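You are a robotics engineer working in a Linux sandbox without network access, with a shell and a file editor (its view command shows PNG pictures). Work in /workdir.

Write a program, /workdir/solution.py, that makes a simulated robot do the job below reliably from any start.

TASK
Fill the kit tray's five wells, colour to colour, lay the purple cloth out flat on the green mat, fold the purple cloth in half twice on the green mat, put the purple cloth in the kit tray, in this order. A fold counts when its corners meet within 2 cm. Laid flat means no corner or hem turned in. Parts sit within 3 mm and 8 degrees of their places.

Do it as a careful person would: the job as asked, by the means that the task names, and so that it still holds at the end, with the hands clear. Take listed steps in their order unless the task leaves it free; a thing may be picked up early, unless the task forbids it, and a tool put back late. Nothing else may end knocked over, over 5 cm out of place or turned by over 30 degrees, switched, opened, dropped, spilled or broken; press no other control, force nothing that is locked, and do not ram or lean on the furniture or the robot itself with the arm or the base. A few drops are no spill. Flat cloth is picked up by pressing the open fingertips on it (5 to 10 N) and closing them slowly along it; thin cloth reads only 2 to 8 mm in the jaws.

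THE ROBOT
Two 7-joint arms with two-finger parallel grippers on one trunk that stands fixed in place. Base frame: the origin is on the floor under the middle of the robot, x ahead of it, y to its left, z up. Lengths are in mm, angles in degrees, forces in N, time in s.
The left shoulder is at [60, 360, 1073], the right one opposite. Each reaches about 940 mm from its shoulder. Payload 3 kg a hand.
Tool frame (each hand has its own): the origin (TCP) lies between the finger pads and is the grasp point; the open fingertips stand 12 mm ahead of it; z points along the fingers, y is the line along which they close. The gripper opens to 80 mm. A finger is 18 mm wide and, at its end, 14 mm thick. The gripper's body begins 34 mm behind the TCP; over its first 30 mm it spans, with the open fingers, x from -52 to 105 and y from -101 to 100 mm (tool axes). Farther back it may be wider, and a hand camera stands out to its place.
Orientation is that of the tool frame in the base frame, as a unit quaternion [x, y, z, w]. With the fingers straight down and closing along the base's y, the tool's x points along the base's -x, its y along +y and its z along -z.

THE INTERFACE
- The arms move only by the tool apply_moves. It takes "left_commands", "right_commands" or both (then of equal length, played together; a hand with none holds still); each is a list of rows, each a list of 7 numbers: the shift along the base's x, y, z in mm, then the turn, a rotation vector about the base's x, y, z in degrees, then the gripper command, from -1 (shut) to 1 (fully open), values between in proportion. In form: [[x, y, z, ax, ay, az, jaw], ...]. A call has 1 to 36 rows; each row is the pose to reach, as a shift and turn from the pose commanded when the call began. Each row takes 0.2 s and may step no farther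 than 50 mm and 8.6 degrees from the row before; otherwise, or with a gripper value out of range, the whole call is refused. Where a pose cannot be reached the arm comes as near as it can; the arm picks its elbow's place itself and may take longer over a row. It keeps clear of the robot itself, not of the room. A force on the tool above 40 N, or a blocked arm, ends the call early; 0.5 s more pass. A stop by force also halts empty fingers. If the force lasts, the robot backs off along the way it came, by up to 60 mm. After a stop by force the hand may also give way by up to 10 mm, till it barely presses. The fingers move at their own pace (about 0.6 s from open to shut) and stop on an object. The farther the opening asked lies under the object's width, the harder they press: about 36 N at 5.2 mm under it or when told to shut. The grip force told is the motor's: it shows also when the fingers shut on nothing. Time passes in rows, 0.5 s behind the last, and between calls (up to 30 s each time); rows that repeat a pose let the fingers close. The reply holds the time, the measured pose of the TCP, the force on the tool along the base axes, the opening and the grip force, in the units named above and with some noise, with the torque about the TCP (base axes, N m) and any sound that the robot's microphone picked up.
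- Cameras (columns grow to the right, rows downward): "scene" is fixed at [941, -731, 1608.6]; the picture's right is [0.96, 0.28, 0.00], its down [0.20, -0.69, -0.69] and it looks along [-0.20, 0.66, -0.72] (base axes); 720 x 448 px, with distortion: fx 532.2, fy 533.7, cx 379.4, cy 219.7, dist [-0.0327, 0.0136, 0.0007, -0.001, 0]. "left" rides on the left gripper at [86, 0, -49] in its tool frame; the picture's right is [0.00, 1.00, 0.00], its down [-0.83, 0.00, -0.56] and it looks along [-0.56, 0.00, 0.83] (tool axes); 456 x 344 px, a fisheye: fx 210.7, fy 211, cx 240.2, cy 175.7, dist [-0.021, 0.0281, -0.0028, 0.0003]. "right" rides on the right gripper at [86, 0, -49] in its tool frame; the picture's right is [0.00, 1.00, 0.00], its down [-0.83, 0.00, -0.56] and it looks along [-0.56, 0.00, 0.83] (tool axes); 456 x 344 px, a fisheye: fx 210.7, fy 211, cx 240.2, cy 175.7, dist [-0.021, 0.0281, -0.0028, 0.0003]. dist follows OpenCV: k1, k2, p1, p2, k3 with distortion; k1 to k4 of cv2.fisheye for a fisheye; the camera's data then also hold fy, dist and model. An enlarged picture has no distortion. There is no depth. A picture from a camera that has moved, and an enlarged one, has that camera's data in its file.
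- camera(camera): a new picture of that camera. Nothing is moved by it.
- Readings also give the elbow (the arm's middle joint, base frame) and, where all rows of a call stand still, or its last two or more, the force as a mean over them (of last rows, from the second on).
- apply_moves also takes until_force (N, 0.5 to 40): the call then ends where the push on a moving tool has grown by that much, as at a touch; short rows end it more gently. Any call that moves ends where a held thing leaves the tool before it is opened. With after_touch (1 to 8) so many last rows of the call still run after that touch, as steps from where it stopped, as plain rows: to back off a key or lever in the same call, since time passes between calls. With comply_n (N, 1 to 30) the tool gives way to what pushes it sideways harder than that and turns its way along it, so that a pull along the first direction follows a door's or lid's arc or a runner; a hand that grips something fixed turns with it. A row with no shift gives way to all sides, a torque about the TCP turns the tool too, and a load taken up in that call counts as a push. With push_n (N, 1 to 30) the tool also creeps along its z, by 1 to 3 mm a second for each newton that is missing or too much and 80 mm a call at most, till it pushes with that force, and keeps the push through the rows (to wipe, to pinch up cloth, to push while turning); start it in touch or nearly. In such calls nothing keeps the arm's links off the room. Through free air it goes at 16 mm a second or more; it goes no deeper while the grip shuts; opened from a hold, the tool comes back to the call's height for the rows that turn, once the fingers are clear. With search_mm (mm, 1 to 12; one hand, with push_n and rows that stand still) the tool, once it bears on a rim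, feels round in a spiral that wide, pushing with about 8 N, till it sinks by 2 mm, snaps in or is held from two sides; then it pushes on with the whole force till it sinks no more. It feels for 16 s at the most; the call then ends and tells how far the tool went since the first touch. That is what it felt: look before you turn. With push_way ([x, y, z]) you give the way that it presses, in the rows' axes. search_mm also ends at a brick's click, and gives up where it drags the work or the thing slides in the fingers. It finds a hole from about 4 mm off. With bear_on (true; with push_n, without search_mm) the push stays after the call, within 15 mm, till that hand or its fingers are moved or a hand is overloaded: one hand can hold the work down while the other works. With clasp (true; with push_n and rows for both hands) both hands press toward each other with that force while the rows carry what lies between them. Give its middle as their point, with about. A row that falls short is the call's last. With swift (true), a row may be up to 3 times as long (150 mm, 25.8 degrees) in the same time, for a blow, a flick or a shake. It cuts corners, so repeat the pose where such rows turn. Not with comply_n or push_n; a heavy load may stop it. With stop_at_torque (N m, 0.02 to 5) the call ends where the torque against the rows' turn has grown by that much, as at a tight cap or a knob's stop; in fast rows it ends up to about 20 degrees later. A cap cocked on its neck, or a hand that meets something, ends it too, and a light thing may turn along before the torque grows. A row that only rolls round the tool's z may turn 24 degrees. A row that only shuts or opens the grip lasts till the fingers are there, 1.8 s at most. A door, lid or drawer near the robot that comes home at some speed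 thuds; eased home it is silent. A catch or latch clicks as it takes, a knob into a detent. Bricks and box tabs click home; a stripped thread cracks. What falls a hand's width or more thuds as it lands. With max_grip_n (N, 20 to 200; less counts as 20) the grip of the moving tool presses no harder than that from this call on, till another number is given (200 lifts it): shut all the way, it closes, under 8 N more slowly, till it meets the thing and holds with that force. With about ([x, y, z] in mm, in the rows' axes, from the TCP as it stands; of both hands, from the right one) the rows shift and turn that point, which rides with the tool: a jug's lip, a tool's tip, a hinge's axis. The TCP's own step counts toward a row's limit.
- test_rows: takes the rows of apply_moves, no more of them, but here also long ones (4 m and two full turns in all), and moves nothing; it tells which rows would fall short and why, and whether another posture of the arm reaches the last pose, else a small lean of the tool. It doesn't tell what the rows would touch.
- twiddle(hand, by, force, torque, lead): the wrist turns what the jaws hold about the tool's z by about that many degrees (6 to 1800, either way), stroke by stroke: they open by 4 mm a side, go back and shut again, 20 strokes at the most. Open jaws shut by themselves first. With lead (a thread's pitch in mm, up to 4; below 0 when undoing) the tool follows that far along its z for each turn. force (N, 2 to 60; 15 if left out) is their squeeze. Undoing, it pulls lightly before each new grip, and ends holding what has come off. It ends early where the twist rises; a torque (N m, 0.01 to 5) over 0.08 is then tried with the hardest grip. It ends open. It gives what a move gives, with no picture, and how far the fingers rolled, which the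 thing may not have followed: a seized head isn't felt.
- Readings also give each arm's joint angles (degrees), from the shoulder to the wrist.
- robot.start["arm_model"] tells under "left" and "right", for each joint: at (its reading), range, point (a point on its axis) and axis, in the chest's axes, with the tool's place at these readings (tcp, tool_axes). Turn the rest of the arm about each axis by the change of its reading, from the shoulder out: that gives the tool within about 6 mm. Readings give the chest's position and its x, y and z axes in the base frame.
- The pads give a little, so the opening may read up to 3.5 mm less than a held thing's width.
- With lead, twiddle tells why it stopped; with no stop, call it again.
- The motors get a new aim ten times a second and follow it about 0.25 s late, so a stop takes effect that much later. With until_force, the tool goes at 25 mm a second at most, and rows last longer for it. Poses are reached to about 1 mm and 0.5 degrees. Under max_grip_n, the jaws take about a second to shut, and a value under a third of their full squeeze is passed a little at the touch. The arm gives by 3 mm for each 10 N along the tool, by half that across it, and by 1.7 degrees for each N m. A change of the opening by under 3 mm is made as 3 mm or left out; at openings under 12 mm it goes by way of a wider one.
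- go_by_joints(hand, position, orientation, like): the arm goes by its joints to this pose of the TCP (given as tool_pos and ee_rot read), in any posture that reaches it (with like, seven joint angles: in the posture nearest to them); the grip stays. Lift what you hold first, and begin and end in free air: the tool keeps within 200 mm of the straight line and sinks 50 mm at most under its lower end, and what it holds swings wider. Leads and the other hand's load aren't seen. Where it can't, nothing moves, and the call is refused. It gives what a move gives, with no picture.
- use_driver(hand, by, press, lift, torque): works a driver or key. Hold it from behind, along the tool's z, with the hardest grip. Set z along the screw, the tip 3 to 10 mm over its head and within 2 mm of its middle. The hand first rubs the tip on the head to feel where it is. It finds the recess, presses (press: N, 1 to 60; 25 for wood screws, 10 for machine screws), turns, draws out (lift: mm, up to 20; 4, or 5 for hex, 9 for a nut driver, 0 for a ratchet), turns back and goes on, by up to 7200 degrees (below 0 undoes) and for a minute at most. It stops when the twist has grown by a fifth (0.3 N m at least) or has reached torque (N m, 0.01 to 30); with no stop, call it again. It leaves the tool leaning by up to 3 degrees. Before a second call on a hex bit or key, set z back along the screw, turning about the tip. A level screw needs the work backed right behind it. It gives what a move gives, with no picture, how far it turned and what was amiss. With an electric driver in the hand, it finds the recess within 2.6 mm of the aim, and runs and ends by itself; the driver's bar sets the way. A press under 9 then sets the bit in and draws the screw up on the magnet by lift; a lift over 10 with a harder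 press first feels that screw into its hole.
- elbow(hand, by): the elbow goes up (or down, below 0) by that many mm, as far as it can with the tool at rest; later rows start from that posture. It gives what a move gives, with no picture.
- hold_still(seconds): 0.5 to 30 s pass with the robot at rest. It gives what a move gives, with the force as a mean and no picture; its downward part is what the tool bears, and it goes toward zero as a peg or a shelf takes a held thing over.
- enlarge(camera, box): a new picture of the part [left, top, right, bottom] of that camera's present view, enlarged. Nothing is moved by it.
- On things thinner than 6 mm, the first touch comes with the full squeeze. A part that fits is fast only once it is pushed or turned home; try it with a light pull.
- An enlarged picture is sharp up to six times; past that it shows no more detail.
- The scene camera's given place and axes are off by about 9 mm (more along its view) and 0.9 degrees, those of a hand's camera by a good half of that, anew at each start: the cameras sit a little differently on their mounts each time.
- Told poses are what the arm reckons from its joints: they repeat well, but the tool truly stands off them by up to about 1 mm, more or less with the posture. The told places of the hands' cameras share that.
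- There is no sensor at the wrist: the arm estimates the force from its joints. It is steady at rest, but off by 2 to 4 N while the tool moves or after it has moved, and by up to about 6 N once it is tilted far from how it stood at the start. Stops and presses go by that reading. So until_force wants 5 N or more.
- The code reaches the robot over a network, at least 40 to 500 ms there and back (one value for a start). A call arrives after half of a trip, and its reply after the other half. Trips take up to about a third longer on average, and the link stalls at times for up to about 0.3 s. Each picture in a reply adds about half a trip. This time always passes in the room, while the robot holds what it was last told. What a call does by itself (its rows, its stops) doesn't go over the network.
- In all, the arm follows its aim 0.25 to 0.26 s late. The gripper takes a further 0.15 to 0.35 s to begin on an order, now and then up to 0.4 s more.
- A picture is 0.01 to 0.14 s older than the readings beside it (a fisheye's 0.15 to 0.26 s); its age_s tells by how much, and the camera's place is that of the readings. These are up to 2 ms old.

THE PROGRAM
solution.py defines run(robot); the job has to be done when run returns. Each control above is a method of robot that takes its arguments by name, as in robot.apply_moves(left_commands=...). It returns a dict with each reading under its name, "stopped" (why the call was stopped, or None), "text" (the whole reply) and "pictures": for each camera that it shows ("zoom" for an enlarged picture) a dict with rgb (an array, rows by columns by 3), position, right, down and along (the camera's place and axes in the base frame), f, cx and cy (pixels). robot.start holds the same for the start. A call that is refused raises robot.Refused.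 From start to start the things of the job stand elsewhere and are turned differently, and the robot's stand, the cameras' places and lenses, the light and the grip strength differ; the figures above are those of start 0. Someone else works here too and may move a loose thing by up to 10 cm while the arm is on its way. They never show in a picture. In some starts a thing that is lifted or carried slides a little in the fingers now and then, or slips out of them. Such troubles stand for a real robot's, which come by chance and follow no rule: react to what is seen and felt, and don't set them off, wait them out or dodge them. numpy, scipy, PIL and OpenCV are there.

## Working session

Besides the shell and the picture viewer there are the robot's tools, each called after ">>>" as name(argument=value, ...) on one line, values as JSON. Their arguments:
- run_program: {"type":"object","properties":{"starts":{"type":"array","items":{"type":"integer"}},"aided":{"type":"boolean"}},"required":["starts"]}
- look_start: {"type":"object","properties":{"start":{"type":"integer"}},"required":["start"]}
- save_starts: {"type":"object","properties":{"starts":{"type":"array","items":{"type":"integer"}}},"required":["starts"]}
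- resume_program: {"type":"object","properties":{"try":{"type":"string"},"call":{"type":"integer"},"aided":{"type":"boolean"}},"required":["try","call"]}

Start 0 reads:
t: 0.0
left_tool_pos: [594.5, 119.1, 979.2]
left_ee_rot: [0.0, 1.0, 0.0, 0.0]
left_force: [0.0, 0.0, 0.0]
left_wrist_torque: [0.0, 0.0, 0.0]
left_width: 80.0
left_finger_force: 0.0
left_joint angles: [19.1, 12.4, 5.4, 116.8, -1.5, 51.0, 25.2]
left_elbow: [196.9, 304.0, 1363.9]
right_tool_pos: [464.2, -290.5, 1064.2]
right_ee_rot: [0.001, 1.0, 0.0, 0.0]
right_force: [0.0, 0.0, 0.0]
right_wrist_torque: [0.0, 0.0, 0.0]
right_width: 80.0
right_finger_force: 0.0
right_joint angles: [4.9, -23.5, 4.6, 144.0, 2.1, 59.5, 8.1]
right_elbow: [9.0, -358.0, 1396.1]
chest position: [0.2, 0.1, 1072.9]
chest axes: [[1.0, -0.0004, 0.0], [0.0004, 1.0, 0.0], [0.0, 0.0, 1.0]]
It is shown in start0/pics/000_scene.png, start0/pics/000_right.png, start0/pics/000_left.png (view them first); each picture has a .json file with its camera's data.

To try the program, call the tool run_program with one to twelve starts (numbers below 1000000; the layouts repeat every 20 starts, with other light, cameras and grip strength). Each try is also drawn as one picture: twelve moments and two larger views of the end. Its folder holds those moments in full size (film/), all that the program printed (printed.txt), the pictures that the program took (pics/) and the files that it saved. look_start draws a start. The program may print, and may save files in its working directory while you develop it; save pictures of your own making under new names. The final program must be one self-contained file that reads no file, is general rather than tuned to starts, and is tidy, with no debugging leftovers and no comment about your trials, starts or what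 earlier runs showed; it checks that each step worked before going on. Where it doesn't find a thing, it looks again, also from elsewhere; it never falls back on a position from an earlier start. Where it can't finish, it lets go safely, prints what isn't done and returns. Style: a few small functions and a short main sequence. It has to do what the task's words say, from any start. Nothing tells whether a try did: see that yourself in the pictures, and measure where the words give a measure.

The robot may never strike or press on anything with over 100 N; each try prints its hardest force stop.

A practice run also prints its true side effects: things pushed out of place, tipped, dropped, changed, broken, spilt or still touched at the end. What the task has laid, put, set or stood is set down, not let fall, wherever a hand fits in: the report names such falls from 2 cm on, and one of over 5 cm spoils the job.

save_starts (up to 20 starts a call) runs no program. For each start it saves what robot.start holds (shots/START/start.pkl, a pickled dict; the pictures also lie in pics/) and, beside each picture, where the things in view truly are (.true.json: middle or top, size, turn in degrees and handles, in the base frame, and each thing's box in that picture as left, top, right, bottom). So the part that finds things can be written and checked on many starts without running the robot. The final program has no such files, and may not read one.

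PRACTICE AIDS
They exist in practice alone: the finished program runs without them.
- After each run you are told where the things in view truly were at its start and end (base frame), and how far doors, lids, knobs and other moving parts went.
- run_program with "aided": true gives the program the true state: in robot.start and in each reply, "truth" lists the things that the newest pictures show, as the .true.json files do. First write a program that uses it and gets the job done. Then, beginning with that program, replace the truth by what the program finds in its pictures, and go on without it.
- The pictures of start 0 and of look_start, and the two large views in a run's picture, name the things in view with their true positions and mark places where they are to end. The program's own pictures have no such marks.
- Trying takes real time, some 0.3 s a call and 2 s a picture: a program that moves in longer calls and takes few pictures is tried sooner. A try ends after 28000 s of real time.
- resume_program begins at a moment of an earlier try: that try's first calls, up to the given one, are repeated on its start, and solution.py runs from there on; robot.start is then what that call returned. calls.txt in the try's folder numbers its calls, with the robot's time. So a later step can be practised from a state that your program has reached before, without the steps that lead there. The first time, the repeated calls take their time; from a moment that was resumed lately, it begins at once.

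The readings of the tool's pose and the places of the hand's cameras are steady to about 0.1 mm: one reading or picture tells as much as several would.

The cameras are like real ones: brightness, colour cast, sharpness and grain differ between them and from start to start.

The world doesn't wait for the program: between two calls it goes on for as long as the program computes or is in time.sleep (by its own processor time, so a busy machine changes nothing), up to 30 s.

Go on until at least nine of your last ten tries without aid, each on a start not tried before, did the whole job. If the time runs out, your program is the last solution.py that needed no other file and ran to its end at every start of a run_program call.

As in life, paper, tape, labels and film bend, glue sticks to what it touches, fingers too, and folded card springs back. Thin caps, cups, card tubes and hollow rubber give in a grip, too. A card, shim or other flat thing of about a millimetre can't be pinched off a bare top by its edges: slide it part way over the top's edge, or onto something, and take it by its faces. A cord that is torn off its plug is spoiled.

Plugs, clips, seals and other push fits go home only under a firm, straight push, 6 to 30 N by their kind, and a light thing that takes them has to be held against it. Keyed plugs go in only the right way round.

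```bash
cd /workdir; ls -laR . | head -50; cat start0/pics/*.json; nproc; free -g; python3 -c "import cv2, scipy, numpy; print(cv2.__version__, scipy.__version__, numpy.__version__)"
```

```text
.:
total 16
drwxr-xr-x  4 agent agent 4096 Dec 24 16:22 .
drwxr-xr-x 22 root  root  4096 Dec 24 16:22 ..
drwxr-xr-x  2 agent agent 4096 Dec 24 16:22 pics
drwxr-xr-x  3 agent agent 4096 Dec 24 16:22 start0

./pics:
total 8
drwxr-xr-x 2 agent agent 4096 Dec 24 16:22 .
drwxr-xr-x 4 agent agent 4096 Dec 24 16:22 ..

./start0:
total 12
drwxr-xr-x 3 agent agent 4096 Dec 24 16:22 .
drwxr-xr-x 4 agent agent 4096 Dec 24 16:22 ..
drwxr-xr-x 2 agent agent 4096 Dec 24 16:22 pics

./start0/pics:
total 828
drwxr-xr-x 2 agent agent   4096 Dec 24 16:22 .
drwxr-xr-x 3 agent agent   4096 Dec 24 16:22 ..
-rw-r--r-- 1 agent agent    268 Jan  1  1970 000_left.json
-rw-r--r-- 1 agent agent 199543 Jan  1  1970 000_left.png
-rw-r--r-- 1 agent agent    270 Jan  1  1970 000_right.json
-rw-r--r-- 1 agent agent 185987 Jan  1  1970 000_right.png
-rw-r--r-- 1 agent agent    274 Jan  1  1970 000_scene.json
-rw-r--r-- 1 agent agent 435423 Jan  1  1970 000_scene.png
{"position": [508.3, 118.8, 1027.8], "right": [0.0007, 1.0, 0.0026], "down": [0.8273, -0.0021, 0.5617], "along": [0.5617, 0.0018, -0.8273], "f": 210.7, "cx": 240.2, "cy": 175.7, "fy": 211.0, "dist": [-0.021, 0.0281, -0.0028, 0.0003], "model": "fisheye", "age_s": 0.18}{"position": [378.8, -290.4, 1112.7], "right": [0.0011, 1.0, 0.0021], "down": [0.8274, -0.0021, 0.5616], "along": [0.5616, 0.0011, -0.8274], "f": 210.7, "cx": 240.2, "cy": 175.7, "fy": 211.0, "dist": [-0.021, 0.0281, -0.0028, 0.0003], "model": "fisheye", "age_s": 0.168}{"position": [941.0, -731.0, 1608.6], "right": [0.9594, 0.2822, 0.0], "down": [0.2038, -0.6928, -0.6918], "along": [-0.1952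, 0.6637, -0.7221], "f": 532.2, "cx": 379.4, "cy": 219.7, "fy": 533.7, "dist": [-0.0327, 0.0136, 0.0007, -0.001, 0], "model": "radial", "age_s": 0.107}2
               total        used        free      shared  buff/cache   available
Mem:               3           0           3           0           0           3
Swap:              0           0           0
4.12.0 1.16.1 2.3.5
```

View /workdir/start0/pics/000_scene.png

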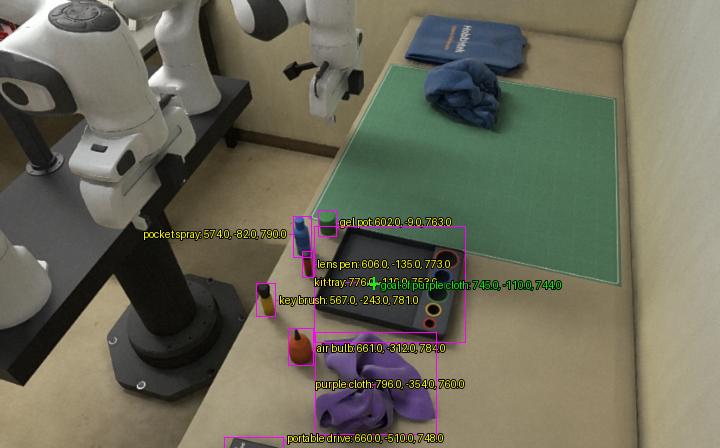

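View /workdir/start0/pics/000_left.png

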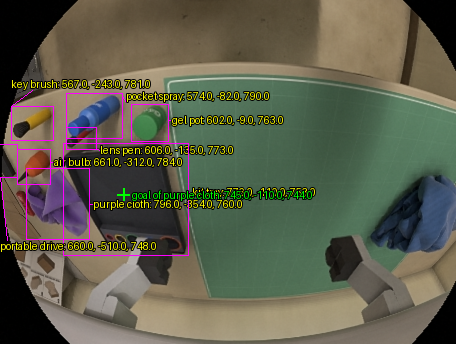

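View /workdir/start0/pics/000_right.png

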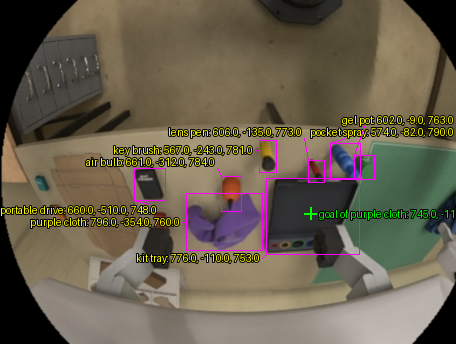

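>>> save_starts(starts=[0,1,2,3,4,5,6,7,8,9,10,11,12,13,14,15,16,17,18,19])

```text
shots/0: start.pkl, pics/000_scene.true.json, pics/000_right.true.json, pics/000_left.true.json
shots/1: start.pkl, pics/000_scene.true.json, pics/000_right.true.json, pics/000_left.true.json
shots/2: start.pkl, pics/000_scene.true.json, pics/000_right.true.json, pics/000_left.true.json
shots/3: start.pkl, pics/000_scene.true.json, pics/000_right.true.json, pics/000_left.true.json
shots/4: start.pkl, pics/000_scene.true.json, pics/000_right.true.json, pics/000_left.true.json
shots/5: start.pkl, pics/000_scene.true.json, pics/000_right.true.json, pics/000_left.true.json
shots/6: start.pkl, pics/000_scene.true.json, pics/000_right.true.json, pics/000_left.true.json
shots/7: start.pkl, pics/000_scene.true.json, pics/000_right.true.json, pics/000_left.true.json
shots/8: start.pkl, pics/000_scene.true.json, pics/000_right.true.json, pics/000_left.true.json
shots/9: start.pkl, pics/000_scene.true.json, pics/000_right.true.json, pics/000_left.true.json
shots/10: start.pkl, pics/000_scene.true.json, pics/000_right.true.json, pics/000_left.true.json
shots/11: start.pkl, pics/000_scene.true.json, pics/000_right.true.json, pics/000_left.true.json
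shots/12: start.pkl, pics/000_scene.true.json, pics/000_right.true.json, pics/000_left.true.json
shots/13: start.pkl, pics/000_scene.true.json, pics/000_right.true.json, pics/000_left.true.json
shots/14: start.pkl, pics/000_scene.true.json, pics/000_right.true.json, pics/000_left.true.json
shots/15: start.pkl, pics/000_scene.true.json, pics/000_right.true.json, pics/000_left.true.json
shots/16: start.pkl, pics/000_scene.true.json, pics/000_right.true.json, pics/000_left.true.json
shots/17: start.pkl, pics/000_scene.true.json, pics/000_right.true.json, pics/000_left.true.json
shots/18: start.pkl, pics/000_scene.true.json, pics/000_right.true.json, pics/000_left.true.json
shots/19: start.pkl, pics/000_scene.true.json, pics/000_right.true.json, pics/000_left.true.json
```

```bash
cd /workdir; ls -R shots/0; cat shots/0/pics/000_scene.true.json; echo; python3 -c "
import pickle
s=pickle.load(open('shots/0/start.pkl','rb'))
for k,v in s.items():
    if k!='pictures': print(k, repr(v))
for k,v in s['pictures'].items():
    print(k,{a:(b if a!='rgb' else b.shape) for a,b in v.items()})
"
```

```text
shots/0:
pics
start.pkl

shots/0/pics:
000_left.json
000_left.png
000_left.true.json
000_right.json
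000_right.png
000_right.true.json
000_scene.json
000_scene.png
000_scene.true.json
{"time_s": 0.0, "things": [{"name": "air bulb", "centre": [661.0, -312.0, 784.0], "size": [42.0, 42.0, 88.0], "yaw": -93.0, "tilt": 0, "foot_top_z": [740.0, 828.0], "box": [288, 328, 313, 365]}, {"name": "pocket spray", "centre": [574.0, -82.0, 790.0], "size": [30.0, 30.0, 100.0], "yaw": -85.0, "tilt": 0, "foot_top_z": [740.0, 840.0], "box": [293, 216, 311, 257]}, {"name": "gel pot", "centre": [602.0, -9.0, 763.0], "size": [37.0, 37.0, 46.0], "yaw": -107.0, "tilt": 0, "foot_top_z": [740.0, 786.0], "box": [318, 210, 336, 236]}, {"name": "key brush", "centre": [567.0, -243.0, 781.0], "size": [24.0, 24.0, 83.0], "yaw": -90.0, "tilt": 0, "foot_top_z": [740.0, 823.0], "box": [256, 283, 275, 316]}, {"name": "lens pen", "centre": [606.0, -135.0, 773.0], "size": [16.0, 16.0, 66.0], "yaw": -105.0, "tilt": 0, "foot_top_z": [740.0, 806.0], "box": [302, 251, 313, 277]}, {"name": "purple cloth", "centre": [796.0, -354.0, 760.0], "corners": [[742.0, -428.0, 742.0], [921.0, -359.0, 741.0], [795.0, -243.0, 742.0], [690.0, -273.0, 741.0]], "top_z": 803.0, "own_corners": [[742.0, -428.0, 742.0], [810.0, -381.0, 741.0], [921.0, -359.0, 741.0], [690.0, -273.0, 741.0]], "lies_open": 0.31, "box": [315, 332, 436, 434]}, {"name": "green mat", "top": [885.0, 360.0, 740.0], "size": [700.0, 680.0], "yaw": -90.0}, {"name": "kit tray", "top": [745.0, -110.0, 744.0], "size": [204.0, 190.0], "yaw": -90.0}, {"name": "kit tray", "centre": [776.0, -110.0, 753.0], "size": [210.0, 258.0, 26.0], "yaw": -90.0, "tilt": 0, "foot_top_z": [740.0, 766.0], "box": [314, 226, 465, 342]}, {"name": "portable drive", "centre": [660.0, -510.0, 748.0], "size": [54.0, 84.0, 17.0], "yaw": -86.0, "tilt": 0, "foot_top_z": [740.0, 757.0], "box":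 [224, 437, 283, 461]}]}
stopped None
text 't: 0.0\nleft_tool_pos: [594.5, 119.1, 979.2]\nleft_ee_rot: [0.0, 1.0, 0.0, 0.0]\nleft_force: [0.0, 0.0, 0.0]\nleft_wrist_torque: [0.0, 0.0, 0.0]\nleft_width: 80.0\nleft_finger_force: 0.0\nleft_joint angles: [19.1, 12.4, 5.4, 116.8, -1.5, 51.0, 25.2]\nleft_elbow: [196.9, 304.0, 1363.9]\nright_tool_pos: [464.2, -290.5, 1064.2]\nright_ee_rot: [0.001, 1.0, 0.0, 0.0]\nright_force: [0.0, 0.0, 0.0]\nright_wrist_torque: [0.0, 0.0, 0.0]\nright_width: 80.0\nright_finger_force: 0.0\nright_joint angles: [4.9, -23.5, 4.6, 144.0, 2.1, 59.5, 8.1]\nright_elbow: [9.0, -358.0, 1396.1]\nchest position: [0.2, 0.1, 1072.9]\nchest axes: [[1.0, -0.0004, 0.0], [0.0004, 1.0, 0.0], [0.0, 0.0, 1.0]]'
t 0.0
left_tool_pos [594.5, 119.1, 979.2]
left_ee_rot [0.0, 1.0, 0.0, 0.0]
left_force [0.0, 0.0, 0.0]
left_wrist_torque [0.0, 0.0, 0.0]
left_width 80.0
left_finger_force 0.0
left_joint angles [19.1, 12.4, 5.4, 116.8, -1.5, 51.0, 25.2]
left_elbow [196.9, 304.0, 1363.9]
right_tool_pos [464.2, -290.5, 1064.2]
right_ee_rot [0.001, 1.0, 0.0, 0.0]
right_force [0.0, 0.0, 0.0]
right_wrist_torque [0.0, 0.0, 0.0]
right_width 80.0
right_finger_force 0.0
right_joint angles [4.9, -23.5, 4.6, 144.0, 2.1, 59.5, 8.1]
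right_elbow [9.0, -358.0, 1396.1]
chest position [0.2, 0.1, 1072.9]
chest axes [[1.0, -0.0004, 0.0], [0.0004, 1.0, 0.0], [0.0, 0.0, 1.0]]
arm_model {'left': {'at': [19.07, 12.36, 5.36, 116.76, -1.47, 50.96, 25.23], 'range': [[-164.0, 164.0], [-99.0, 99.0], [-164.0, 164.0], [6.0, 174.0], [-164.0, 164.0], [-33.0, 179.0], [-209.0, 119.0]], 'point': [[60.0, 360.0, 0.0], [60.0, 360.0, 0.0], [123.9, 337.9, 308.7], [197.2, 304.4, 291.1], [514.8, 157.0, 113.1], [514.8, 157.0, 113.1], [594.4, 119.5, 6.1]], 'axis': [[0.0, 0.0, -1.0], [0.3268, 0.9451, 0.0], [-0.2023, 0.07, -0.9768], [0.4116, 0.9111, -0.02], [-0.7023, 0.3311, 0.6302], [0.4264, 0.9045, 0.0], [0.0004, -0.0001, 1.0]], 'slides': [False, False, False, False, False, False, False], 'tcp': [594.4, 119.5, -93.9], 'tool_axes': [[-1.0, 0.0002, 0.0004], [0.0002, 1.0, 0.0001], [-0.0004, 0.0001, -1.0]]}, 'right': {'at': [4.91, -23.5, 4.58, 144.03, 2.12, 59.47, 8.08], 'range': [[-164.0, 164.0], [-99.0, 99.0], [-164.0, 164.0], [6.0, 174.0], [-164.0, 164.0], [-33.0, 179.0], [-209.0, 119.0]], 'point': [[60.0, -360.0, 0.0], [60.0, -360.0, 0.0], [-65.6, -370.8, 289.8], [9.0, -357.8, 322.6], [377.5, -302.7, 198.2], [377.5, -302.7, 198.2], [464.5, -290.4, 91.1]], 'axis': [[0.0, 0.0, 1.0], [-0.0855, 0.9963, 0.0], [-0.3973, -0.0341, 0.917], [-0.1583, 0.9869, -0.0319], [0.8525, 0.1203, -0.5087], [-0.1397, 0.9902, 0.0], [-0.0009, -0.0001, -1.0]], 'slides': [False, False, False, False, False, False, False], 'tcp': [464.4, -290.4, -8.9], 'tool_axes': [[-1.0, 0.0008, 0.0009], [0.0008, 1.0, -0.0001], [-0.0009, -0.0001, -1.0]]}}
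scene {'position': array([ 941. , -731. , 1608.6]), 'right': array([0.9594, 0.2822, 0.    ]), 'down': array([ 0.2038, -0.6928, -0.6918]), 'along': array([-0.1952,  0.6637, -0.7221]), 'f': 532.2, 'cx': 379.4, 'cy': 219.7, 'fy': 533.7, 'dist': array([-0.0327,  0.0136,  0.0007, -0.001 ,  0.    ]), 'model': 'radial', 'age_s': 0.107, 'rgb': (448, 720, 3)}
right {'position': array([ 378.8, -290.4, 1112.7]), 'right': array([0.0011, 1.    , 0.0021]), 'down': array([ 0.8274, -0.0021,  0.5616]), 'along': array([ 0.5616,  0.0011, -0.8274]), 'f': 210.7, 'cx': 240.2, 'cy': 175.7, 'fy': 211.0, 'dist': array([-0.021 ,  0.0281, -0.0028,  0.0003]), 'model': 'fisheye', 'age_s': 0.168, 'rgb': (344, 456, 3)}
left {'position': array([ 508.3,  118.8, 1027.8]), 'right': array([7.0e-04, 1.0e+00, 2.6e-03]), 'down': array([ 0.8273, -0.0021,  0.5617]), 'along': array([ 0.5617,  0.0018, -0.8273]), 'f': 210.7, 'cx': 240.2, 'cy': 175.7, 'fy': 211.0, 'dist': array([-0.021 ,  0.0281, -0.0028,  0.0003]), 'model': 'fisheye', 'age_s': 0.18, 'rgb': (344, 456, 3)}
```

```bash
cd /workdir; mkdir -p dev; cat > dev/mont.py <<'E'
import pickle,cv2,numpy as np
for g in range(5):
    ims=[]
    for i in range(4*g,4*g+4):
        s=pickle.load(open(f'shots/{i}/start.pkl','rb'))
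        im=cv2.cvtColor(np.array(s['pictures']['scene']['rgb']),cv2.COLOR_RGB2BGR)
        cv2.putText(im,str(i),(10,30),0,1,(0,0,255),2)
        ims.append(im)
    cv2.imwrite(f'dev/m{g}.png',np.vstack([np.hstack(ims[:2]),np.hstack(ims[2:])]))
E
python3 dev/mont.py
```

```text
(no output)
```

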